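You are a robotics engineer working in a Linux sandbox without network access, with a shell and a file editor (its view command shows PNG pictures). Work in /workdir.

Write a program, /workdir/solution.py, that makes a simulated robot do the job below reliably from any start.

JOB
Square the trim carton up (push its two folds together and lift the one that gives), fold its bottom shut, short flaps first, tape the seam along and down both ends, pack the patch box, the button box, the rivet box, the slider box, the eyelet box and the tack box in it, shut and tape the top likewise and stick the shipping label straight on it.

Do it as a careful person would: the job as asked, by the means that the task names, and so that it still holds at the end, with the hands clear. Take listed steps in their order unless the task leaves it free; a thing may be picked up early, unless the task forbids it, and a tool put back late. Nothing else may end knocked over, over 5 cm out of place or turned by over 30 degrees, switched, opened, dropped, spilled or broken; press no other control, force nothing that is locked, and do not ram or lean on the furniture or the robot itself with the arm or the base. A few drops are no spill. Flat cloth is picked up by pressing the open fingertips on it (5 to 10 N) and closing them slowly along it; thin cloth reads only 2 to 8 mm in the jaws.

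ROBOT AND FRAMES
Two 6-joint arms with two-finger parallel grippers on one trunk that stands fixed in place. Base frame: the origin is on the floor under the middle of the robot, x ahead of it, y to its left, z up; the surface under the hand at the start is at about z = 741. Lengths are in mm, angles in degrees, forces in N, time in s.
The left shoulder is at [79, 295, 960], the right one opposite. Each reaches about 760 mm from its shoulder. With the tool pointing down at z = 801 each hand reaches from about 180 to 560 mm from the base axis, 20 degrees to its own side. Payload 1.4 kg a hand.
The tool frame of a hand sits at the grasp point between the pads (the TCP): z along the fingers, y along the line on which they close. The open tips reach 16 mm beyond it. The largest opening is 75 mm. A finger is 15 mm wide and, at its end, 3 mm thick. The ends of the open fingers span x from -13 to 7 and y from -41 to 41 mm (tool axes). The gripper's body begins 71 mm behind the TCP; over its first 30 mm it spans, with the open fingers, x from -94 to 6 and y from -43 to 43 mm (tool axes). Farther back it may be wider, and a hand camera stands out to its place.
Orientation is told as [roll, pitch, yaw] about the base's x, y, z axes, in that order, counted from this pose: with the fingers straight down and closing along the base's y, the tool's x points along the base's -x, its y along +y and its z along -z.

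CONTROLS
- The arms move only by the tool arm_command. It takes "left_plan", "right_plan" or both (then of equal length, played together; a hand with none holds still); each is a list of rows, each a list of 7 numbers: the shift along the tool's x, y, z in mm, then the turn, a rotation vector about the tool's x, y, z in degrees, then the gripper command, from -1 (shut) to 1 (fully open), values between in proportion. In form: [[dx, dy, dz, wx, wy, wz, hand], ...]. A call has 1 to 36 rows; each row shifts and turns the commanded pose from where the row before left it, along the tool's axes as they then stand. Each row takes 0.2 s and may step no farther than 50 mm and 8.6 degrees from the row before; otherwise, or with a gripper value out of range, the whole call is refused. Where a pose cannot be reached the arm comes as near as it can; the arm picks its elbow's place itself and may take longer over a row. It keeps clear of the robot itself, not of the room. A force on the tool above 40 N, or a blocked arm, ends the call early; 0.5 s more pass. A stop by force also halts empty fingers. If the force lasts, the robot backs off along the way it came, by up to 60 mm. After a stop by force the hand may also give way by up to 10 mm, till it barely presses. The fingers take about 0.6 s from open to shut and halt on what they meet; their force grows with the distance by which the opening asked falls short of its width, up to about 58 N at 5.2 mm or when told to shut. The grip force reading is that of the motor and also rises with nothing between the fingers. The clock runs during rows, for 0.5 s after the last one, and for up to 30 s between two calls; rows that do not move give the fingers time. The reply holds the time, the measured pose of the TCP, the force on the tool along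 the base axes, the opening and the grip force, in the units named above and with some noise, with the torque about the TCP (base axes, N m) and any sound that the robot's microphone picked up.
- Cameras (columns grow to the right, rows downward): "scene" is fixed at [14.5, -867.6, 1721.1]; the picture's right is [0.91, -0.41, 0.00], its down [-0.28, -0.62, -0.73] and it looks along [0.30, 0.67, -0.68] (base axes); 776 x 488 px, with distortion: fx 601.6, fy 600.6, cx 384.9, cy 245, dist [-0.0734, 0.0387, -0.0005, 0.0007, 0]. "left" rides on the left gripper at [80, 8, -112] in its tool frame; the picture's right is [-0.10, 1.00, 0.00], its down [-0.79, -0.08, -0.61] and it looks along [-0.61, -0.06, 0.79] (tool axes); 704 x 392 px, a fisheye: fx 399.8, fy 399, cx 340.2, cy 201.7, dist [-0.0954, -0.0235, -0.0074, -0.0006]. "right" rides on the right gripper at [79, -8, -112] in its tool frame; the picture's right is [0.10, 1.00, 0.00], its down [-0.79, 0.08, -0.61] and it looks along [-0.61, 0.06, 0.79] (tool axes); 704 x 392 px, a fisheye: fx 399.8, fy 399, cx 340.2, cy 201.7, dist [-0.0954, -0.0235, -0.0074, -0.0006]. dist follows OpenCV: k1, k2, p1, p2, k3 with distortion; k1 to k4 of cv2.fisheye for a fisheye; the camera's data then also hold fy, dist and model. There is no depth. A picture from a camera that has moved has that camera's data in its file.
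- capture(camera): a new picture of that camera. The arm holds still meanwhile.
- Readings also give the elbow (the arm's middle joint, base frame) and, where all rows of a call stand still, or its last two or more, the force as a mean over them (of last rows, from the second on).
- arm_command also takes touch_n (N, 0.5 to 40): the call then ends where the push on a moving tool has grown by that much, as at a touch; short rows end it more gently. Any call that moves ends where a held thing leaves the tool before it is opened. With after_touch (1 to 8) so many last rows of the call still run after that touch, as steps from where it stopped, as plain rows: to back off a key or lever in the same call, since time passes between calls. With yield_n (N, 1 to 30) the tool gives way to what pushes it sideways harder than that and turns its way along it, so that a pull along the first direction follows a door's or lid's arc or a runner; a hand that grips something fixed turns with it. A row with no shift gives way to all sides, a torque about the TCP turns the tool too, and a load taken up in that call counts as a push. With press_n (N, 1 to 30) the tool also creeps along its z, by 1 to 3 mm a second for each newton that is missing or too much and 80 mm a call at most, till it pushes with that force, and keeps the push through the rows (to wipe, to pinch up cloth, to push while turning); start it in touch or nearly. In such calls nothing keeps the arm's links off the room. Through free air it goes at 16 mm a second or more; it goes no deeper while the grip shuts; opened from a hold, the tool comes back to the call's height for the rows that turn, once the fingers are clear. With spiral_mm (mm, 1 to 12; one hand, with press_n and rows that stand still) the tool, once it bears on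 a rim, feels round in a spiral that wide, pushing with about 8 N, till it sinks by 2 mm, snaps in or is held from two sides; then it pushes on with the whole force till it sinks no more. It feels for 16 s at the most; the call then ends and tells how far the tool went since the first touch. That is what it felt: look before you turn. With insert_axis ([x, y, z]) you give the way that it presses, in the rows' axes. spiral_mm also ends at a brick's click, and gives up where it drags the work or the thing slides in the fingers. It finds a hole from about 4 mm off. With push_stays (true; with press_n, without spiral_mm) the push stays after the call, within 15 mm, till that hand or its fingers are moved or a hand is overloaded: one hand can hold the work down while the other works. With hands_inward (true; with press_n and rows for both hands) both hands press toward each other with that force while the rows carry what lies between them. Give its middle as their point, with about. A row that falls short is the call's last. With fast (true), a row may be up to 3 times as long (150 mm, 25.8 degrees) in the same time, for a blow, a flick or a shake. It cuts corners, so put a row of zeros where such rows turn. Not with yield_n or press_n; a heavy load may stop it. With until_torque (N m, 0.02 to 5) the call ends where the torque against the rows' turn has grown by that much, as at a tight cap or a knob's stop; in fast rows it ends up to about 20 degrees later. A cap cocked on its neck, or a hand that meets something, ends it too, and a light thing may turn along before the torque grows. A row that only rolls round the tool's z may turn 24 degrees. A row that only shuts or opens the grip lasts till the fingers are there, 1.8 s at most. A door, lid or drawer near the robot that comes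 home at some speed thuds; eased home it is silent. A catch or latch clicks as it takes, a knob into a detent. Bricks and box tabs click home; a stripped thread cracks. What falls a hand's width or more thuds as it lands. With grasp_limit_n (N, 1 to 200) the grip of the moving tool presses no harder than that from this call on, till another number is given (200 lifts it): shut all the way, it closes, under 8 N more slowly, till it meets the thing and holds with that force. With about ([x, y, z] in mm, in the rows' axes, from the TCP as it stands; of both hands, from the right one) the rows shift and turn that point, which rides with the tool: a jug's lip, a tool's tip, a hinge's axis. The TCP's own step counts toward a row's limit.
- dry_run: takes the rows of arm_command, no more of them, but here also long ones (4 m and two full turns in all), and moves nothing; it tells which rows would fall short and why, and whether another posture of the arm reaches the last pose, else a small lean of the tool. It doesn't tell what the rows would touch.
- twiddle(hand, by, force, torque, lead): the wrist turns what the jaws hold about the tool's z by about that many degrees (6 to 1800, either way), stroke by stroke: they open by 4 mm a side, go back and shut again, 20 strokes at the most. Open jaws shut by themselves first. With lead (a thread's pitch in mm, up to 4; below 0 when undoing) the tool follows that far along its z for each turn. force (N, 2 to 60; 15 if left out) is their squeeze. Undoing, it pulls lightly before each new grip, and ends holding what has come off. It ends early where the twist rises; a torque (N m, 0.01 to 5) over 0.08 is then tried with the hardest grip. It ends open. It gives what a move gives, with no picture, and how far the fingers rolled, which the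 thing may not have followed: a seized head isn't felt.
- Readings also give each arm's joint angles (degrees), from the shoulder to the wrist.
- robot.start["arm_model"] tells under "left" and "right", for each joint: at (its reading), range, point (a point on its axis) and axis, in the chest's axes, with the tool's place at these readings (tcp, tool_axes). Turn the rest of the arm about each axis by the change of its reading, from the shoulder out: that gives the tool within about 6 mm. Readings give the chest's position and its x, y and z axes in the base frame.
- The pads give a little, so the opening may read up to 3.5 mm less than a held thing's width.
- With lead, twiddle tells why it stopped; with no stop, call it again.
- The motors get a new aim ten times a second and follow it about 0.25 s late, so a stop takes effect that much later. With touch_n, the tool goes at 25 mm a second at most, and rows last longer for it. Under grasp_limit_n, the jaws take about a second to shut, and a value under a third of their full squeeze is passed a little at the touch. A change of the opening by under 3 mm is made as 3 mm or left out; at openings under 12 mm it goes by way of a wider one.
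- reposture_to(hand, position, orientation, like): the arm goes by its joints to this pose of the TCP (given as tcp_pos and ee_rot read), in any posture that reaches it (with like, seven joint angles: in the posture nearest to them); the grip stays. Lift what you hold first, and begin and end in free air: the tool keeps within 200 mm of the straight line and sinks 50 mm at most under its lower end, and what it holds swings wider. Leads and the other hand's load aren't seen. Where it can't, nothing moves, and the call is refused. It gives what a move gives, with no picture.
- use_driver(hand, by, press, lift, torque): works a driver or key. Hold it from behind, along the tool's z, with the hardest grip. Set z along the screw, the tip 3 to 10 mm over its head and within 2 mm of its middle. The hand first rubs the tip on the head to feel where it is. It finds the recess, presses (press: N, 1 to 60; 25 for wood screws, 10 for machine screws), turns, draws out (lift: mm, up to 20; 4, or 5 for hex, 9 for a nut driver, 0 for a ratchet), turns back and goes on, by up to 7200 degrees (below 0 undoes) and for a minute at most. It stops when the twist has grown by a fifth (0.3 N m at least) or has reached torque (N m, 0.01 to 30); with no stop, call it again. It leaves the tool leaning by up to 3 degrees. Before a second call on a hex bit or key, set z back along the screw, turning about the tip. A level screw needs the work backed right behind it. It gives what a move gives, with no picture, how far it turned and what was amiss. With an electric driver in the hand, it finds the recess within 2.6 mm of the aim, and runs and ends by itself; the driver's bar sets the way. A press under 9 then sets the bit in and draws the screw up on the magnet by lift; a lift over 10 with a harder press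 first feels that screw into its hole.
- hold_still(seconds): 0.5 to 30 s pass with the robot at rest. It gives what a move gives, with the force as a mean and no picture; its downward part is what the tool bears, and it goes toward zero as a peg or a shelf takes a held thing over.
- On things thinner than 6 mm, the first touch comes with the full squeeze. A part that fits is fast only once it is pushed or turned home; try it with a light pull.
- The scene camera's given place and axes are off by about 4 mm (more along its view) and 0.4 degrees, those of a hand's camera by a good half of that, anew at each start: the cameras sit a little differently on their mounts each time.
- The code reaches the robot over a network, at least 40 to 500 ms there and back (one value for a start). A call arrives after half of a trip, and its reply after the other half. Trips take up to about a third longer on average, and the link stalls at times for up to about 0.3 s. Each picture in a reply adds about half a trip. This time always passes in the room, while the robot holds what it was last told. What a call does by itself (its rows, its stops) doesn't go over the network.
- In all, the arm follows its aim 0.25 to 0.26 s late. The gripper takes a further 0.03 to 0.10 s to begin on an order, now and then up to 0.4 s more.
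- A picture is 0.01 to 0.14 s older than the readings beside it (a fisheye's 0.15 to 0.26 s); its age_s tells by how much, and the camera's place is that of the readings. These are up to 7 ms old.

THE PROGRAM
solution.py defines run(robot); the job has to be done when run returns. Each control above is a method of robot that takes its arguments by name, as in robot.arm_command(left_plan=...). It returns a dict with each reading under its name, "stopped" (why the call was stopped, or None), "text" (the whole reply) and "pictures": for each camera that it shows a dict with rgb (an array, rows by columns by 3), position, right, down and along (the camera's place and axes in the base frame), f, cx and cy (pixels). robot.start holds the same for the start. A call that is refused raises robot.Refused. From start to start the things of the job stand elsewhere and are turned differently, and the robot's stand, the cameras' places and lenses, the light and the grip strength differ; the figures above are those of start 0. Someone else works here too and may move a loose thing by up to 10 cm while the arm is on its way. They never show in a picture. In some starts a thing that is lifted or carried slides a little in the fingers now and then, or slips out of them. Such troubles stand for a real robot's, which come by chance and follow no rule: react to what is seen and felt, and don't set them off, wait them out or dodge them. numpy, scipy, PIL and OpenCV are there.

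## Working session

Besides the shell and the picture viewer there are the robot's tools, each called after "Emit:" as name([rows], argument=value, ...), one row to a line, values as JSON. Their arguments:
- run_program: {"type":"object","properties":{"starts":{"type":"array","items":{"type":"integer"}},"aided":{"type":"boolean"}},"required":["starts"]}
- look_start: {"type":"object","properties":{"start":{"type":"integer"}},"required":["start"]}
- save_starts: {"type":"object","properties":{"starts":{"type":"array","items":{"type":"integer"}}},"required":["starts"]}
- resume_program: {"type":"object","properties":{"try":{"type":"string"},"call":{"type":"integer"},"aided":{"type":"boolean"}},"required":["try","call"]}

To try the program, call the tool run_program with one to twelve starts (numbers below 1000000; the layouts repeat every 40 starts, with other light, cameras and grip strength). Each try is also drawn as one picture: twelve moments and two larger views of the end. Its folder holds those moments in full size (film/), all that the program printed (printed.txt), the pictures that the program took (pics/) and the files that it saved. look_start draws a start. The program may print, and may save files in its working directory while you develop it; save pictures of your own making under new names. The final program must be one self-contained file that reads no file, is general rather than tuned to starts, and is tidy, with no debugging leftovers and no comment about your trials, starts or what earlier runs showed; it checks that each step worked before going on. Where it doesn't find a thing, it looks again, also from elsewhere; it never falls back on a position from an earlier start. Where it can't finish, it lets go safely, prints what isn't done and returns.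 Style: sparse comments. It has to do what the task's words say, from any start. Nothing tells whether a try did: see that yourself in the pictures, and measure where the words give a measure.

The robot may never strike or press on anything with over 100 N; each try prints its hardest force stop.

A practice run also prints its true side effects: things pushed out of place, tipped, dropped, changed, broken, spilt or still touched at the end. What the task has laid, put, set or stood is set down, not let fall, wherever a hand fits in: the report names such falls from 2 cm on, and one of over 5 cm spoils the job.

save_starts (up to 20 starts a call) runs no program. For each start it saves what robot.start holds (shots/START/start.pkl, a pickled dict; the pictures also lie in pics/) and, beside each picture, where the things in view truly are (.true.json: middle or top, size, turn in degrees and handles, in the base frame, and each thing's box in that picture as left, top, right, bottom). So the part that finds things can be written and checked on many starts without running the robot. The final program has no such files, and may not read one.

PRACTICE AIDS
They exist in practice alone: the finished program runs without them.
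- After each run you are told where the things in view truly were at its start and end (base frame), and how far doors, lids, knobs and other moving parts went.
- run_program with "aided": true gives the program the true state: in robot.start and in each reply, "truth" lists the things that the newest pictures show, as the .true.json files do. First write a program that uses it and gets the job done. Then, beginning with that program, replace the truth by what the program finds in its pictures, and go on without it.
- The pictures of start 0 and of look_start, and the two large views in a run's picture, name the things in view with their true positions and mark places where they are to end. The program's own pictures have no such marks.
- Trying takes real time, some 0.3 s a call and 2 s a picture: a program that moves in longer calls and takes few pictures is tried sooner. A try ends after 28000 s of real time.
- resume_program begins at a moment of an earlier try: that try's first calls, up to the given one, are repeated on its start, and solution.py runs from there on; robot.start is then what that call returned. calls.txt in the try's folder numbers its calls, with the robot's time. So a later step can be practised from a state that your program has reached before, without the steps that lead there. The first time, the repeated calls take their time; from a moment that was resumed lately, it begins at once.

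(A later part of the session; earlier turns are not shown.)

```bash
cd /workdir && cat src/b_shapes.py src/c_calib.py src/e_grips.py
```

```text
# ---------------------------------------------------------------- the things' shapes

LONG, SHORT, BOARD = 121.5, 86.5, 1.75
HINGE, FLAP = (50.5, 47.0, 50.5, 47.0), (85.0, 87.5, 85.0, 87.5)
BOXES = {"patch box": V(68, 50, 36), "button box": V(65, 45, 34), "rivet box": V(60, 42, 30),
         "slider box": V(60, 42, 30), "eyelet box": V(55, 40, 28), "tack box": V(55, 40, 28)}
LABEL, FEEDER_TOP = V(76, 44), 815.0
GUN_HEIGHT, ROLLER, HUB = 769.0, V(173, -36, 0), V(61, 26.5, 26)


def upright(yaw):
    """A carton's axes with the worked end on top; at yaw 0 the seam runs along y."""
    return rz(yaw) @ np.column_stack([EY, -EX, EZ])


def lying(yaw):
    """A carton's axes with the worked end toward the robot."""
    return rz(yaw) @ np.column_stack([EY, -EZ, -EX])


def heading(v):
    return math.degrees(math.atan2(v[1], v[0]))


class Carton:
    """R's columns run along the seam, across it and toward the end being worked on.

    Walls 0 to 3 face -R[:, 1], R[:, 0], R[:, 1] and -R[:, 0]; flaps 0 to 3 are theirs at that end, 4 to 7 at the other.
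    """

    def __init__(self, centre, R, shear=90.0, flaps=(0,) * 8):
        self.centre, self.R, self.shear, self.flaps = np.array(centre, float), R, shear, np.array(flaps, float)
        self.seam, self.across, self.end = R.T
        self.yaw = heading(rz(-90) @ self.seam)

    def panels(self):
        """Centre, axes and half sizes of the four walls and eight flaps."""
        slant = self.seam * cos(self.shear) + self.across * sin(self.shear)
        walls, flaps = [], [None] * 8
        for i, (out, run, half) in enumerate(((-SHORT * slant, self.seam, LONG), (LONG * self.seam, slant, SHORT),
                                              (SHORT * slant, -self.seam, LONG), (-LONG * self.seam, -slant, SHORT))):
            inward = np.cross(self.end, run)
            walls.append(block(self.centre + out, (half, HINGE[i], BOARD), np.column_stack([run, self.end, inward])))
            for k, way in ((i, self.end), (i + 4, -self.end)):
                up = way * cos(self.flaps[k]) + inward * sin(self.flaps[k])
                flaps[k] = block(self.centre + out + way * HINGE[i] + up * FLAP[i] / 2, (half - 3, FLAP[i] / 2, BOARD),
                                 np.column_stack([run, up, np.cross(run, up)]))
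        return walls + flaps

    def rested(self, place, R, lift=0.0):
        """The same carton, set on the table elsewhere."""
        moved = Carton(V(*place[:2], 0), R, self.shear, self.flaps)
        moved.centre[2] = TABLE + 1 + lift - min(c[2] - np.abs(T[2]) @ half for c, T, half in moved.panels())
        return moved

    def other_end(self):
        return Carton(self.centre, self.R @ np.diag([1, -1, -1]), 180 - self.shear, self.flaps[[6, 5, 4, 7, 2, 1, 0, 3]])

    def hinge(self, i):
        """The middle of a flap's crease on the standing carton, and the way out of its wall."""
        centre, R, _ = self.panels()[i]
        return centre + EZ * HINGE[i], -R[:, 2]

    def near(self, place, R, within, askew):
        return norm(self.centre[:2] - place) < within and norm(rotvec(R @ self.R.T)) < askew

    def body(self):
        return block(self.centre, (LONG, SHORT, HINGE[0]), self.R)

    def top(self):
        return self.centre + EZ * (HINGE[0] + BOARD)


def box_at(box, spot, yaw):
    return block(V(*spot, TABLE + box[2][2]), box[2], rz(yaw))


def on_table(box):
    return box_at(box, box[0][:2], heading(box[1][:, 0]))


def gun_blocks(origin, R):
    """The gun's origin lies 65 mm ahead of the middle of its handle; R's columns run ahead, toward the roll and up."""
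    return [block(origin + R @ V(*at), half, R) for at, half in
            (((-62, 0, 0), (63, 12, 16)), ((61, 28, 0), (56, 56, 29)), ((140, -15, 0), (43, 32, 29)))]


def feeder_blocks(label):
    """The feeder, and some room around the label; its R has the first column along its short side, pointing off the feeder."""
    centre, R = label
    return [block(V(*centre[:2], TABLE + 36) - R[:, 0] * 61, (55, 57, 37), R), block(V(*centre[:2], FEEDER_TOP - 4), (28, 44, 10), R)]


def footprint(blocks):
    """The corners, the middles of the sides and the centres of level blocks, halfway up."""
    return np.array([centre + R @ (half * V(i, j, 0)) for centre, R, half in blocks for i in (1, 0, -1) for j in (1, 0, -1)]).reshape(-1, 3)


def distance(points, blocks):
    return min((np.linalg.norm(np.maximum(np.abs((np.asarray(points) - centre) @ R) - half, 0), axis=1).min(initial=999)
                for centre, R, half in blocks), default=999)


def apart(these, those):
    """The gap between two groups of level blocks."""
    return min(distance(footprint(these), those), distance(footprint(those), these))


# ---------------------------------------------------------------- self-calibration

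# For each arm: joint zeros, shift of its base, shift and turn of its camera; and how far each may be off.
SPREAD = V(0.4, 0.5, 0.5, 4, 2.5, 4, 2, 2, 2, 2.4, 2.4, 2.4, 0.25, 0.25, 0.25)


def soften(r):
    """Residuals whose squares grow only slowly for outliers."""
    return np.sign(r) * np.sqrt(np.log1p(r * r))


def finger_mask(cam):
    """True where a hand camera sees past its own fingers, open or shut."""
    mask = np.hypot(*(np.mgrid[:cam.h, :cam.w][::-1] - cam.c[:, None, None])) < 0.86 * cam.f[0]
    mask = mask.astype(np.uint8)
    outline = [(90, 392), (90, 300), (225, 135), (275, 135), (275, 310), (415, 310), (415, 125), (470, 125), (615, 295), (615, 392)]
    return cv2.fillPoly(mask, [np.array(outline)], 0)


def keypoints(cam):
    grey = cv2.cvtColor(cam.rgb, cv2.COLOR_RGB2GRAY)
    points, words = cv2.SIFT_create(contrastThreshold=0.025).detectAndCompute(grey, finger_mask(cam))
    if len(points) < 2:
        return np.zeros((2, 3)), np.zeros((2, 128))
    return cam.rays([k.pt for k in points]) @ cam.R, np.sqrt(words / words.sum(1, keepdims=True))


def ray_misses(places, turns, pairs):
    """By how many pixels the two rays of each matched point miss each other."""
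    i, j = pairs[:, 0].astype(int), pairs[:, 1].astype(int)
    a, b = np.einsum("nij,nj->ni", turns[i], pairs[:, 2:5]), np.einsum("nij,nj->ni", turns[j], pairs[:, 5:8])
    base = places[j] - places[i]
    return 400 * (np.cross(a, b) * base).sum(1) / np.sqrt((np.cross(a, base) ** 2 + np.cross(b, base) ** 2).sum(1) + 1e-9)


def fit_errors(kin, views):
    """The arms' hidden errors, from hand pictures of the same still scene."""
    found = [keypoints(view) for view in views]
    pairs = []
    for i, (rays_i, words_i) in enumerate(found):
        for j, (rays_j, words_j) in enumerate(found[:i]):
            apart = np.sqrt(np.maximum(2 - 2 * words_i @ words_j.T, 0))
            best, two = apart.argmin(1), np.partition(apart, 1, axis=1)
            good = np.flatnonzero((two[:, 0] < 0.72 * two[:, 1]) & (apart.argmin(0)[best] == np.arange(len(best))))
            if len(good) >= 6:
                pairs += [(i, j, *rays_i[k], *rays_j[best[k]]) for k in good[::1 + len(good) // 60]]
    if len(pairs) < 300:
        raise Failed("the hand cameras show too little to calibrate the arms")
    pairs = np.array(pairs)
    home = {s: kin[s].ik(V(400, 300 * SIGN[s], 800), R_DOWN, V(0, 40, 110, 30, 90, 0))[0] for s in SIDES}

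    def errors(x):
        out = {s: e * SPREAD for s, e in zip(SIDES, x.reshape(2, -1))}
        for s, e in out.items():
            e[6:9] += kin[s].chain(home[s])[0] - kin[s].chain(home[s] + e[:6] + kin[s].sag(home[s]))[0]
        return out

    def misses(x):
        error = errors(x)
        places, turns = zip(*[camera_pose(kin[view.side], view, error[view.side]) for view in views])
        return ray_misses(np.array(places), np.array(turns), pairs)

    x = np.zeros(2 * len(SPREAD))
    for scale in (16, 5, 2, 0.8):
        x = least_squares(lambda x, scale=scale: np.r_[soften(misses(x) / scale) * 0.4, x], x, max_nfev=10).x
    note("calibration: %d pairs, median miss %.2f px" % (len(pairs), np.median(np.abs(misses(x)))))
    return errors(x)


# ---------------------------------------------------------------- how the hands meet the things

PAD = V(-3, 0, 8)


def box_grip(box, axis, flip, lean=0, twist=0, off=0):
    """The jaws close along the box's length (axis 0) or width (axis 1)."""
    centre, R, half = box
    side = np.cross(R[:, 2], turn(R[:, 2], twist) @ R[:, axis] * flip)
    H = axes(-R[:, 2] * cos(lean) - side * sin(lean), side)
    return centre + R[:, 2] * (half[2] - 9) + side * off - H @ PAD, H


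def box_roll(box, flip):
    """A grip, then its way, that rolls a tipped box over its far edge onto a broad side; and where the box ends."""
    centre, R, half = box
    (p, H), side = box_grip(box, 0, flip, 40), np.cross(EZ, R[:, 0] * flip)
    edge = centre - side * half[1] - EZ * half[2]
    way = [(edge + EZ * angle / 24 + T @ (p - edge), T @ H) for angle in (0, 24, 48, 72) for T in [turn(np.cross(side, EZ), angle)]]
    return way, block(edge - side * half[2] + EZ * half[1], half[[0, 2, 1]], R)


def approach(pose, by=85, lift=50):
    return [pose, back(pose, by), raised(pose, lift)]


def holding(held, centre, R):
    """The hand's pose that brings a thing, given in the hand's frame, to a place."""
    H = R @ held[1].T
    return centre - H @ held[0], H


def in_hand(hand, centre, R):
    return hand[1].T @ (centre - hand[0]), hand[1].T @ R


def gun_grip(gun, flip):
    """Flip 1 has the camera over the handle's end; flip -1, the grip for taping, has it over the roll."""
    origin, G = gun
    tilt = 25 if flip > 0 else 20
    fingers, closing = V(sin(tilt), 0, -cos(tilt)), EY * flip
    return origin + G @ V(-35, 0, -6), G @ np.column_stack([np.cross(closing, fingers), closing, fingers])


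def gun_spheres(held):
    S = np.array([(x, 0, 0, 15) for x in range(-125, 0, 24)] + [(169, -24, z, 12) for z in (-17, 0, 17)]
                 + [(61 + 30 * cos(t), 32 + 30 * sin(t), z, 22) for t in range(0, 360, 60) for z in (-9, 9)]
                 + [(125, -10, z, 14) for z in (-16, 16)], float)
    return np.column_stack([S[:, :3] @ held[1].T + held[0], S[:, 3]])


def label_grip(label, side, pitch, off=0, up=0):
    """One finger over the label's free edge and one under it."""
    centre, R = label
    ahead = rz(side) @ -R[:, 0]
    H = axes(ahead * cos(pitch) - EZ * sin(pitch), np.cross(EZ, ahead))
    return centre + R @ V(9 + off, 0.3 * side, up) - H @ TIP, H


def nip(carton):
    """A grip on the long flap that stands up on the robot's left."""
    return carton.hinge(2)[0] + carton.seam * 40 + EZ * 62, axes(-EZ * cos(40) - carton.seam * sin(40), carton.seam)


def fingertip_on_flap(carton, i, angle, radius, lean, gap, tilt, off=0):
    """The pose, and the point of the inner fingertip, that lie on flap i folded in by angle."""
    crease, out = carton.hinge(i)
    near = np.cross(EZ, out) * -np.sign(np.cross(EZ, out)[0])
    fingers, inward = -out * sin(lean) - EZ * cos(lean), -out * cos(lean) + EZ * sin(lean)
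    R = axes(fingers * cos(tilt) - near * sin(tilt), near * cos(tilt) + fingers * sin(tilt))
    tip = V(7, (gap / 2 + 1) * np.sign(R[:, 1] @ inward), 16)
    at = crease + (EZ * cos(angle) - out * sin(angle)) * radius + (out * cos(angle) + EZ * sin(angle)) * (BOARD + off)
    return (at - R @ tip, R, opening(abs(gap))), tip


def fingertips_astride(carton, along, gap, up=0, aside=0):
    """The pose, and the point between the fingertips, with one finger on either side of the seam."""
    R = axes(-EZ * cos(35) - carton.seam * sin(35), carton.seam)
    tip = V(7, 0, 16)
    return (carton.top() + carton.seam * along + EZ * up - carton.across * aside - R @ tip, R, opening(gap)), tip


class Squaring:
    """Fingertip poses about the lying carton, measured from the crease that stays on the table."""
    FLANK, PUSHER, PRESSER = V(-3, 6.5, -2), V(-3, -37.5, 16), V(-3, 38.5, 16)
    # Angle of the rising wall, and roll and pitch of the finger that leads it.
    ARC = ((20, 18, 0), (32, 14, 0), (45, 7, 0), (60, 0, -5), (75, -8, -10), (90, -16, -17), (102, -24, -23), (112, -28, -28))

    def __init__(self, carton):
        self.right, self.far = -carton.seam, -carton.end
        self.pivot = V(*carton.centre[:2], TABLE + 1) + self.right * (LONG - SHORT * cos(carton.shear))

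    def butt(self, tip):
        """Takes the carton to lie against the left fingertip."""
        self.pivot = self.pivot + self.right * ((tip - self.pivot) @ self.right + 2 * LONG + 4)

    def finger(self, u, h, roll, pitch=0, point=TIP, grip=SHUT):
        R = turn(self.far, roll) @ axes(-EZ, -self.far) @ turn(EY, pitch)
        return (self.pivot + self.right * u + EZ * h - R @ point, R, grip), point

    def left_fold(self, off=0, h=1):
        return self.finger(-2 * LONG - 4 - off, h, -52)

    def right_fold(self, off, h=1):
        return self.finger(2 * SHORT + off, h, np.interp(h, (5, 30), (36, 22)))

    def arc(self, angle, roll, pitch, off=0):
        return self.finger((2 * SHORT + 2) * cos(angle) + off, (2 * SHORT + 2) * sin(angle) + 2, roll, pitch, self.FLANK)

    def astride(self, angle, point=PUSHER, off=0, up=0):
        """The open right hand over the risen fold: one finger behind its wall, the other on top."""
        u = 171 * cos(angle) + 3 * sin(angle) - 26 * min(0.4, cos(angle) / sin(angle))
        return self.finger(u + off, 170 * sin(angle) - 18 + up, 22, 0, self.PUSHER, OPEN)[0], point

    def on_top(self, s, near, pitch, h=8):
        (p, *rest), point = self.finger(-190 if s == "left" else 90, h, -20 * SIGN[s], pitch)
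        return (p - self.far * near, *rest), point

    def key_poses(self, s):
        if s == "left":
            return [pose for pose, _ in (self.left_fold(14), self.left_fold(14, 45), self.left_fold(120, 70))]
        return [pose for pose, _ in (self.right_fold(20), self.right_fold(20, 45), *(self.arc(*row) for row in self.ARC[1::2]),
                                     *map(self.astride, (60, 90, 135)))]


class Clamp:
    """The carton held between the shut fingertips of both hands, by its end walls (axis 0) or long walls (axis 1)."""
    LEAN = 38

    def __init__(self, carton, axis, place, R):
        self.start, self.axis = carton, axis
        spin = rotvec(R @ carton.R.T)
        self.way = [carton.rested(carton.centre[:2] * (1 - f) + V(*place) * f, from_rotvec(spin * f) @ carton.R, 17)
                    for f in np.linspace(0, 1, 10)] + [carton.rested(place, R, -8)]
        centres, _, halves = zip(*carton.panels())
        self.hub = carton.R.T @ (np.average(centres, 0, [h[0] * h[1] for h in halves]) - carton.centre) + 12 * R[2]

    def hand(self, s, carton, camera, pitch, off=0):
        """The pose, the way out of the wall and the touching point."""
        out = self.start.R[:, self.axis] * np.sign(self.start.R[1, self.axis]) * SIGN[s]
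        along = unit(np.cross(out * SIGN[s], EZ)) * sin(pitch) - EZ * cos(pitch)
        out, along = (carton.R @ self.start.R.T @ v for v in (out, along))
        H = axes(along * cos(self.LEAN) - out * sin(self.LEAN), np.cross(along, out) * SIGN[s] * camera)
        tip = TIP + EY * 3 * np.sign(-H[:, 1] @ out)
        at = carton.centre + carton.R @ self.hub + out * ((LONG, SHORT)[self.axis] + BOARD + off)
        return (at - H @ tip, H, SHUT), out, tip

    def options(self, s):
        stages = [(self.start, 35), (self.start, 0), *((c, 0) for c in self.way[1::2] + self.way[-1:]), (self.way[-1], 35)]
        for how in ((camera, pitch) for camera in (-1, 1) for pitch in range(80, -51, -5)):
            yield how, [self.hand(s, carton, *how, off)[0] for carton, off in stages]


class Taping:
    """Commands for the gun's roller and the left fingertips, measured from the middle of the carton's top."""

    def __init__(self, arms, carton, held):
        self.arms, self.carton, self.held = arms, carton, held
        self.roller, self.trim, self.cut = held[0] + held[1] @ ROLLER, np.zeros(3), False

    def astride(self, along, gap, up=0, aside=0, force=0):
        pose, tip = fingertips_astride(self.carton, along, gap, up, aside)
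        return self.arms.bend("left", pose, -EZ * force, tip)

    def beside(self, force, off=0):
        pose, tip = fingertip_on_flap(self.carton, 0, 90, 34, 35, 0, 30, off)
        return self.arms.bend("left", pose, -EZ * force, tip)

    def gun(self, along, up, lean, push=0, lift=0):
        seam = self.carton.seam
        ahead, roll_side = -EZ * cos(lean) - seam * sin(lean), EZ * sin(lean) - seam * cos(lean)
        G = np.column_stack([ahead, roll_side, np.cross(ahead, roll_side)])
        at = self.carton.top() + seam * along + EZ * up + self.trim
        return self.arms.bend("right", holding(self.held, at - G @ ROLLER, G), seam * push + EZ * lift, self.roller)

    def roll(self, *rows, level=False):
        """Leads the roller on, making up for its sideways drift, and with level also for its height."""
        carton = self.carton
        for row in rows:
            self.arms.go(right=self.gun(*row), step=8)
            self.cut |= "snap" in str(self.arms.last.get("heard"))
            miss = carton.top() + carton.seam * row[0] + EZ * row[1] - self.arms.point("right", self.roller)
            self.trim += 0.6 * (carton.across * (miss @ carton.across) + EZ * miss[2] * level)
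            note("roll %s" % (row,), REC.job, roller=self.roller)
```

```bash
cd /workdir && cat src/f_job.py
```

```text
# ---------------------------------------------------------------- the job

# Joint angles, left and right, that show the table from many sides and tell the arms' errors apart.
LOOKS = (((2, -1, 94, 75, 90, 2), (46, 2, 116, 31, 116, 22)), ((6, 29, 59, 77, 79, -35), (39, 29, 78, 53, 109, 11)),
         ((5, 40, 67, 75, 84, -85), (48, 1, 121, 12, 109, -11)), ((-14, 17, 134, -49, 57, -55), (6, 14, 129, 17, 25, 79)),
         ((-15, 16, 112, 63, 37, -49), (8, 35, 83, 46, 52, -64)), ((46, 32, 86, 61, 132, 66), (-16, 29, 123, -42, 33, 80)),
         ((33, 2, 128, 11, 111, 47), (-15, 14, 119, 6, 56, -57)), ((45, 13, 104, 2, 133, -23), (1, 12, 85, 64, 103, 31)),
         ((41, 11, 109, 46, 127, -95), (-34, 8, 84, 75, 89, -3)), ((34, -11, 96, 71, 83, -16), (34, -11, 96, 71, 83, -16)))
SEARCH = ((5, -4, 95, 78, 90, 0), (-25, -4, 95, 78, 90, 0), (34, -11, 96, 71, 83, -16), (5, 25, 65, 80, 90, 0))
WATCH, ASIDE = (V(*LOOKS[-1][0]), V(15, -25, 80, 78, 95, -50)), V(-25, -5, 92, 70, 90, 0)
GUN = "tape gun"

# Angle, radius, lean, jaw gap, torque and slope of the push, as the fingertips follow a flap.
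# A finger only grips while it lies within some 40 degrees of the card, hence the small leans at first.
BRACE = (0, -8, 33, 75)
SHORT_FOLD = ((0, 62, 30, 75, 60, 75), (15, 62, 22, 75, 220, 60), (28, 61, 11, 75, 300, 47), (40, 60, 2, 75, 330, 37), (58, 58, 16, 75, 360, 22),
              (75, 58, 26, 75, 380, 10), (90, 60, 30, 75, 400, 0), (105, 60, 28, 73, 420, 0), (120, 60, 26, 62, 440, 0),
              (135, 60, 24, 50, 400, 0), (146, 60, 20, 40, 260, 0), (158, 60, 12, 28, 140, 0))
LONG_FOLD = ((0, 66, 32, 75, 80, 75), (10, 66, 28, 75, 240, 70), (20, 66, 20, 75, 360, 62), (30, 66, 20, 75, 430, 54), (42, 64, 25, 75, 470, 44),
             (53, 62, 28, 75, 480, 34), (64, 61, 30, 75, 480, 24), (76, 60, 31, 75, 480, 14), (90, 60, 30, 75, 520, 2))

# Across the seam and height of each box's inner lower edge, and its roll while it is set down.
# Two stacks in the middle leave the short flaps room to be bent in.
SLOTS = dict(zip(BOXES, ((-12, 0, 14), (7, 0, 4), (-15, 36, 8), (9, 34, 4), (-16, 66, 5), (10, 64, 4))))


def in_work_area(spot):
    return spot[1] < np.interp(spot[0], (520, 660), (300, 190))


class Job:
    def __init__(self, robot):
        self.arms = Arms(robot)
        self.carton = self.table = self.label = self.gun = self.gun_home = self.gun_held = None
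        self.boxes, self.taken_at = {}, {}
        self.handled, self.loose, self.taped, self.label_tried = None, (), False, False

    # ------------------------------------------------------------ looking

    def survey(self):
        arms, views = self.arms, []
        arms.room.update(unknown=[block((500, 0, 760), (350, 700, 75))], leaflet=[block((760, 0, 860), (140, 400, 140))])
        for left, right in LOOKS:
            arms.travel(left=V(*left), right=V(*right), grip=OPEN, still=2, margin=20)
            views += [arms.picture(s) for s in SIDES]
        arms.correct(fit_errors(arms.nominal, views))
        arms.gain = {s: white_balance([view for view in views if view.side == s]) for s in SIDES}
        for view in views:
            view.gain, (view.p, view.R) = arms.gain[view.side], camera_pose(arms.nominal[view.side], view, arms.error[view.side])
        note("survey", keep=("survey", views))
        self.table = Table(views)
        arms.room["leaflet"] = [find_leaflet(views) or arms.room["leaflet"][0]]
        self.label = self.look_for("label", partial(find_label, table=self.table), "right", views)
        arms.room["feeder"] = feeder_blocks(self.label)
        self.look_for_gun(views)
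        for name in BOXES:
            self.look_for_box(name, views)
        self.expect(self.look_for("carton", find_flat_carton, "right", views))
        del arms.room["unknown"]
        note("found", self, check=views)

    def look_for(self, name, find, first, views=()):
        """Finds a thing in some pictures, or else in more that one hand and then the other takes of the table."""
        views = list(views)
        found = views and find(views)
        for s in (first, OTHER[first]):
            if not found:
                self.park(OTHER[s])
                for joints in SEARCH:
                    self.arms.travel(grip=OPEN, still=2, **{s: V(*joints)})
                    views.append(self.arms.picture(s))
                note("search %s" % name, keep=("search", views, name))
                found = find(views)
        if not found:
            raise Failed("the %s is not to be seen" % name)
        return found

    def expect(self, carton):
        self.carton = carton
        self.arms.room["carton"] = carton.panels()

    def watch(self, looks=1):
        """Looks at the carton from above and takes over where and how it stands."""
        views = []
        for k, joints in enumerate(WATCH):
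            self.arms.travel(grip=OPEN, still=2, left=joints, right=joints)
            views += [self.arms.picture(s) for s in SIDES]
            carton = k + 1 >= looks and fit_carton(views, self.carton, self.loose)
            if carton:
                break
        carton = carton or fit_carton(views, self.carton, self.loose, wide=True)
        note("watch", keep=("carton", views, self.carton, self.loose), found=carton)
        if not carton:
            raise Failed("the carton is not to be seen")
        self.expect(carton)
        return carton

    def park(self, s):
        if np.abs(self.arms.aim(s) - PARK).max() > 5:
            self.arms.travel(**{s: PARK})

    def let_go(self):
        """Puts back what the hands hold, opens them and draws back those that are down among the things."""
        arms = self.arms
        if self.carton:
            self.expect(self.carton)
        for s in sorted(SIDES, key=lambda s: arms.holds[s] is not None):
            if arms.holds[s] is not None:
                with suppress(Failed):
                    arms.go(step=15, **{s: raised(arms.pose(s), 70)})
                with suppress(Failed):
                    arms.travel(speed=0.7, **{s: raised(self.taken_at[s], 45)})
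                    arms.go(step=12, **{s: raised(self.taken_at[s], 2)})
            arms.release(s)
            if arms.clearance({side: arms.aim(side) for side in SIDES}, [s]) < 15 or arms.point(s, TIP)[2] < TABLE + 90:
                arms.go(rows=3, **{s: (*arms.pose(s), max(arms.grip[s], opening(arms.width(s) + 15)))})
                ways = back(arms.pose(s), 55), raised(arms.pose(s), 55)
                arms.go(step=15, **{s: next((way for way in ways if arms.solve(s, *way) is not None), arms.pose(s))})

    def recover(self):
        """After a mishap: frees the hands, and looks again at the carton and at what was being handled."""
        self.let_go()
        if "unknown" in self.arms.room:
            return
        self.watch(2 if self.loose else 1)
        if self.handled == GUN:
            self.look_for_gun()
        elif self.handled:
            self.look_for_box(self.handled)
        self.handled = None

    # ------------------------------------------------------------ squaring and moving the carton

    def squaring_room(self, carton):
        outline = np.array([carton.centre + carton.seam * u + carton.end * v for u in range(-208, 209, 52) for v in (-135, 0, 135)])
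        with self.arms.supposing(OPEN, "carton", "table"):
            near = [b for name in ("feeder", "gun", "leaflet", "boxes") for b in self.arms.room[name]]
            return min(distance(outline, near), *(self.arms.ease(s, Squaring(carton).key_poses(s)) for s in SIDES))

    def centre_flat_carton(self):
        """Sees to it that the flat carton lies where both hands get at its folds; tells whether it does."""
        places = [(x, y) for x in range(400, 294, -15) for y in range(-140, -34, 15) if x == 400 or x - 70 > self.table.near]
        goal = max((self.carton.rested(place, lying(yaw)) for place in places for yaw in (0, 5, -5)),
                   key=lambda c: min(self.squaring_room(c), 22) - abs(c.yaw) / 2 - abs(c.centre[0] - 400) / 20 - abs(c.centre[1] + 100) / 30)
        for drags in range(4):
            carton, room = self.carton, self.squaring_room(self.carton)
            note("flat carton from %s %.0f room %.0f to %s %.0f room %.0f" % (I(carton.centre), carton.yaw, room, I(goal.centre), goal.yaw, self.squaring_room(goal)))
            if abs(carton.yaw) < 10 and carton.centre[0] < 425 and room > min(14, self.squaring_room(goal) - 3) - 3 * drags:
                return True
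            self.drag(goal)
        return False

    def drag(self, goal):
        """Drags the flat carton under two fingertips."""
        arms, carton = self.arms, self.carton
        lag = {s: np.zeros(3) for s in SIDES}
        with arms.supposing(SHUT, "carton", "table"):
            how = {s: max(itertools.product((0, 35), (0, -12, -24)), key=lambda how, s=s: how[1] / 20 + min(
                15, arms.ease(s, [Squaring(at).on_top(s, *how, h)[0] for at in (carton, goal) for h in (0, 55)]))) for s in SIDES}

        def pressing(at, force, h=8):
            aims = {s: Squaring(at).on_top(s, *how[s], h) for s in SIDES}
            return {s: arms.bend(s, pose, lag[s] - EZ * force, tip) for s, (pose, tip) in aims.items()}

        arms.travel(grip=SHUT, **pressing(carton, 0, 55))
        arms.room["carton"] = []
        arms.go(step=12, **pressing(carton, 8))
        for f in (0.15, 0.35, 0.55, 0.75, 0.9, 1, 1):
            at = carton.rested(carton.centre + (goal.centre - carton.centre) * f, lying(carton.yaw + (goal.yaw - carton.yaw) * f * f))
            arms.go(step=12, **pressing(at, 8))
            felt = {s: 0.25 * lag[s] + 0.75 * arms.force(s, TIP) * V(1, 1, 0) for s in SIDES}
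            pinch = at.seam * (at.seam @ (felt["left"] - felt["right"])) / 2
            lag.update({s: np.clip(felt[s] - pinch * SIGN[s], -7, 7) for s in SIDES})
            note("drag %.1f lag %s %s" % (f, *lag.values()), self)
        lag.update({s: np.zeros(3) for s in SIDES})
        arms.go(step=12, **pressing(goal, 0, 55))
        self.expect(goal)
        self.watch()

    def squeeze(self, plan, left, right, push, down=(4, 0), step=8):
        """Both hands push toward each other; returns the height of the right fingertip."""
        arms = self.arms
        arms.go(step=step, **{s: arms.bend(s, pose, plan.right * SIGN[s] * push - EZ * weight, point)
                              for s, (pose, point), weight in zip(SIDES, (left, right), down)})
        note("both %d" % push, self, plan.pivot, plan.right)
        return arms.point("right", right[1])[2]

    def lead(self, plan, angle, right):
        torque = min(700, 100 + 20 * (angle - self.carton.shear))
        push = torque * (LONG + SHORT * cos(angle)) / (2 * LONG * SHORT * sin(angle))
        self.squeeze(plan, plan.left_fold(), right, push, (6, torque / (2 * LONG)))
        plan.butt(self.arms.point("left", TIP))

    def open_up(self):
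        """Squeezes the folds of the flat carton till it gives, and leads the right one up and over."""
        arms, plan = self.arms, Squaring(self.carton)
        arms.travel(left=plan.left_fold(14, 45)[0], right=plan.right_fold(20, 45)[0], grip=SHUT, margin=20)
        arms.room["carton"] = []
        self.squeeze(plan, plan.left_fold(12), plan.right_fold(20), 0, (3, 2), 15)
        plan.butt(arms.point("left", TIP))
        self.squeeze(plan, plan.left_fold(), plan.right_fold(0), 5, (5, 1))
        lifted = self.squeeze(plan, plan.left_fold(), plan.right_fold(0, 34), 8)
        for push in range(12, 33, 4):
            if self.squeeze(plan, plan.left_fold(), plan.right_fold(0, 34), push, step=5) > lifted + 9:
                break
        for row in plan.ARC:
            self.lead(plan, row[0], plan.arc(*row))
        arms.go(left=[plan.left_fold()[0], plan.left_fold(15, 5)[0], plan.left_fold(40, 40)[0]], step=12,
                right=[plan.arc(90, -16, -17)[0], plan.arc(60, 0, -5, 10)[0], plan.arc(55, 0, -5, 50)[0]])
        self.expect(Carton(self.carton.centre, self.carton.R, 55).rested(plan.pivot - plan.right * (LONG - SHORT * cos(55)), self.carton.R))

    def overbend(self):
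        """Bends the half-open carton past square, so that it springs back to square."""
        arms, shear, plan = self.arms, self.carton.shear, Squaring(self.carton)
        arms.travel(left=plan.left_fold(14, 45)[0], right=plan.astride(shear, off=22, up=25)[0], grip={"left": SHUT, "right": OPEN}, margin=20)
        arms.room["carton"] = []
        self.squeeze(plan, plan.left_fold(12), plan.astride(shear, off=18), 0, (3, 0), 15)
        plan.butt(arms.point("left", TIP))
        for angle in [*np.arange(shear, 95, 14), 100, 108]:
            self.lead(plan, angle, plan.astride(angle))

        def press(angle, push, down, off=0, up=0):
            pose, point = plan.astride(angle, plan.PRESSER, off, up)
            return arms.bend("right", pose, -plan.right * push - EZ * down, point)

        arms.go(left=[plan.left_fold(45, 25)[0], plan.left_fold(120, 70)[0]], right=press(110, 2, 6), step=20)
        arms.go(right=[press(angle, 2.5, 10) for angle in (112, 123, 135)], step=8)
        note("over", self, plan.pivot, plan.right)
        arms.go(right=arms.cmd["right"], rows=12)
        arms.go(right=[press(122, 0, 3), press(105, 0, 0, 5, 4), press(90, 0, 0, 15, 15), press(80, 0, 0, 25, 65)], step=12)
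        self.expect(Carton(self.carton.centre, self.carton.R, 87).rested(plan.pivot - plan.right * LONG, self.carton.R))

    def square_up(self):
        for _ in range(6):
            if self.carton.shear > 78:
                return
            if self.carton.shear > 30:
                self.overbend()
            elif self.centre_flat_carton():
                self.open_up()
            self.watch()
        raise Failed("the carton does not stay square")

    def clamp(self, axis, place, R):
        """The least room that a carry leaves with the best grips of both hands, and that carry."""
        clamp = Clamp(self.carton, axis, place, R)
        with self.arms.supposing(SHUT, "carton"):
            rooms, clamp.how = zip(*(self.arms.easiest(s, clamp.options(s), 18 if self.carton.R[2, 1] < -0.5 and self.carton.flaps.max() < 45 else 99) for s in SIDES))
        note("clamp %s %s" % (np.round(rooms), clamp.how))
        return min(rooms), clamp

    def carry(self, clamp):
        arms = self.arms

        def poses(stages):
            hands = {s: [(clamp.hand(s, carton, *how, off), force) for carton, off, force in stages] for s, how in zip(SIDES, clamp.how)}
            return {s: [arms.bend(s, pose, (EZ * 0.055 - out) * force, tip) for (pose, out, tip), force in hands[s]] for s in SIDES}

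        arms.travel(grip=SHUT, **{s: way[0] for s, way in poses([(clamp.start, 35, 0)]).items()})
        arms.room["carton"] = []
        arms.go(step=10, **poses([(clamp.start, 0, 0), (clamp.start, 0, 10)]))
        for way in (clamp.way[:5], clamp.way[5:]):
            arms.go(step=14, **poses([(carton, 0, 10) for carton in way]))
            note("carry", self, clamp=clamp)
        arms.go(step=12, **poses([(clamp.way[-1], 0, 0), (clamp.way[-1], 35, 0)]))
        self.expect(self.carton.rested(clamp.way[-1].centre, clamp.way[-1].R))
        self.watch()

    def bring(self, place, R, within=20, askew=6):
        """Carries the carton to a place between both hands; at a steep slant they take it by its long walls."""
        for _ in range(4):
            if self.carton.near(place, R, within, askew):
                return
            if self.carton.yaw < 44:
                room, clamp = self.clamp(0, place, R)
            else:
                room, clamp = self.clamp(1, place, R) if R[1, 0] < cos(30) else self.clamp(1, (420, -25), upright(37))
            if room < -4:
                break
            self.carry(clamp)
        raise Failed("the hands cannot carry the carton from where it is")

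    def stand_on_its_top(self):
        if self.carton.end[2] < 0.5:
            self.bring((430, -15), lying(0))
        self.bring((380, -10), upright(0), 30, 10)

    def turn_over(self):
        """Two quarter turns away from the robot."""
        self.loose = ()
        if self.carton.end[2] > 0.5:
            self.bring((435, 0), upright(0))
        if self.carton.end[2] > -0.5:
            self.bring((415, 0), turn(EY, 90) @ upright(0))
        self.bring((380, 15), turn(EY, 180) @ upright(0), 30, 10)
        self.expect(self.carton.other_end())

    def slide(self, place, yaw):
        """Slides the open carton by a long flap; tells whether the hand gets at it."""
        arms, carton = self.arms, self.carton
        way = [carton.rested(carton.centre[:2] * (1 - f) + V(*place) * f, upright(carton.yaw * (1 - f) + yaw * f)) for f in np.linspace(0, 1, 9)]
        with arms.supposing(opening(45), "carton"):
            if abs(carton.flaps[2]) > 12 or arms.ease("left", [back(nip(carton), 75), *map(nip, way)]) < 2:
                return False
        arms.travel(left=back(nip(carton), 75), right=ASIDE, grip=opening(45))
        arms.go(left=nip(carton), step=20)
        arms.jaws("left", SHUT, grasp_limit_n=200)
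        arms.room["carton"] = []
        arms.go(left=[nip(c) for c in way[1:]], step=15)
        arms.reach("left", nip(way[-1]), 2, tolerance=4)
        arms.jaws("left", opening(45))
        arms.go(left=back(arms.cmd["left"], 80))
        self.expect(way[-1])
        self.watch()
        return True

    def settle(self, place, yaw, within, askew):
        """Sees to it that the standing carton is at a place."""
        for _ in range(3):
            if self.carton.near(place, upright(yaw), within, askew) or not self.slide(place, yaw):
                break
        self.bring(place, upright(yaw), within, askew)

    # ------------------------------------------------------------ folding

    def fold(self, flaps, tilts, plan, away):
        """Each hand in turn folds a flap, pushing as much harder as it lags, while the other braces the wall across."""
        arms, carton = self.arms, self.carton
        flaps, tilts = dict(zip(SIDES, flaps)), dict(zip(SIDES, tilts))

        def touch(s, row, off=0):
            return fingertip_on_flap(carton, flaps[s], *row[:4], np.interp(row[0], (45, 90), tilts[s]), off)

        rows, forces = {"left": BRACE, "right": plan[0]}, dict.fromkeys(SIDES, np.zeros(3))
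        arms.travel(grip=OPEN, **{s: touch(s, rows[s], 28)[0] for s in SIDES})
        note("at the flaps", self)
        arms.room["carton"] = []
        for other, s in OTHER.items():
            out, extra = carton.hinge(flaps[s])[1], V(0.5, 0)
            if rows[s] == BRACE:
                arms.go(step=15, **{s: [touch(s, row, 12)[0] for row in (BRACE, plan[0])]})
            for rows[s] in plan:
                angle, radius, _, _, torque, slope = rows[s]
                into_and_along = np.array([-out * cos(angle - less) - EZ * sin(angle - less) for less in (4, 94)])
                forces[s] = (-out * sin(slope) - EZ * cos(slope)) * torque / (radius * sin(angle + slope)) + extra @ into_and_along
                forces[other] = forces[other] * EZ - out * (forces[s] @ out) * (angle < 100)
                aims = {hand: touch(hand, rows[hand]) for hand in SIDES}
                arms.go(step=9, **{hand: arms.bend(hand, pose, forces[hand], tip) for hand, (pose, tip) in aims.items()})
                extra = np.clip(extra + 0.75 * into_and_along @ (arms.force(s, aims[s][1]) - forces[s]), (0, -1.5), (13 - torque / radius, 2.5))
                note("fold %d extra %.1f %.1f" % (angle, *extra) + "".join(" %s in %d up %d" % (h[0], *((arms.point(h, t) - p[0] - p[1] @ t) @ V(-carton.hinge(flaps[h])[1], EZ).T)) for h, (p, t) in aims.items()), self)
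        arms.go(rows=10, **arms.cmd)
        arms.go(step=12, **{s: [touch(s, row)[0] for row in away] for s in SIDES})

    def fold_short_flaps(self):
        self.settle((385, 10), -3, 40, 16)
        self.loose, self.taped = (1, 3), False
        self.fold((1, 3), ((28, 14), (28, 14)), SHORT_FOLD, ((120, 60, 26, 70), (90, 61, 30, 75), (60, 64, 38, 75), (30, 120, 50, 75)))
        self.carton.flaps[[1, 3]] = 95
        self.expect(self.carton)
        if self.watch(2).flaps[[1, 3]].min() < 83:
            raise Failed("a short flap springs back")

    def taping_place(self):
        """At this slant both arms have room, and the gun passes the label's feeder."""
        return (412, max(-52, footprint(self.arms.room["feeder"])[:, 1].max() + 155)), 52

    def fold_long_flaps(self):
        self.loose = (0, 2)
        self.settle(*self.taping_place(), 14, 3.5)
        self.fold((0, 2), ((42, 39), (12, 3)), LONG_FOLD, ((70, 64, 35, 75), (45, 68, 42, 75), (25, 125, 42, 75)))
        self.carton.flaps[[0, 2]] = 50
        self.expect(self.carton)
        if self.watch(2).flaps[[0, 2]].min() < 40:
            raise Failed("a long flap springs back")
```

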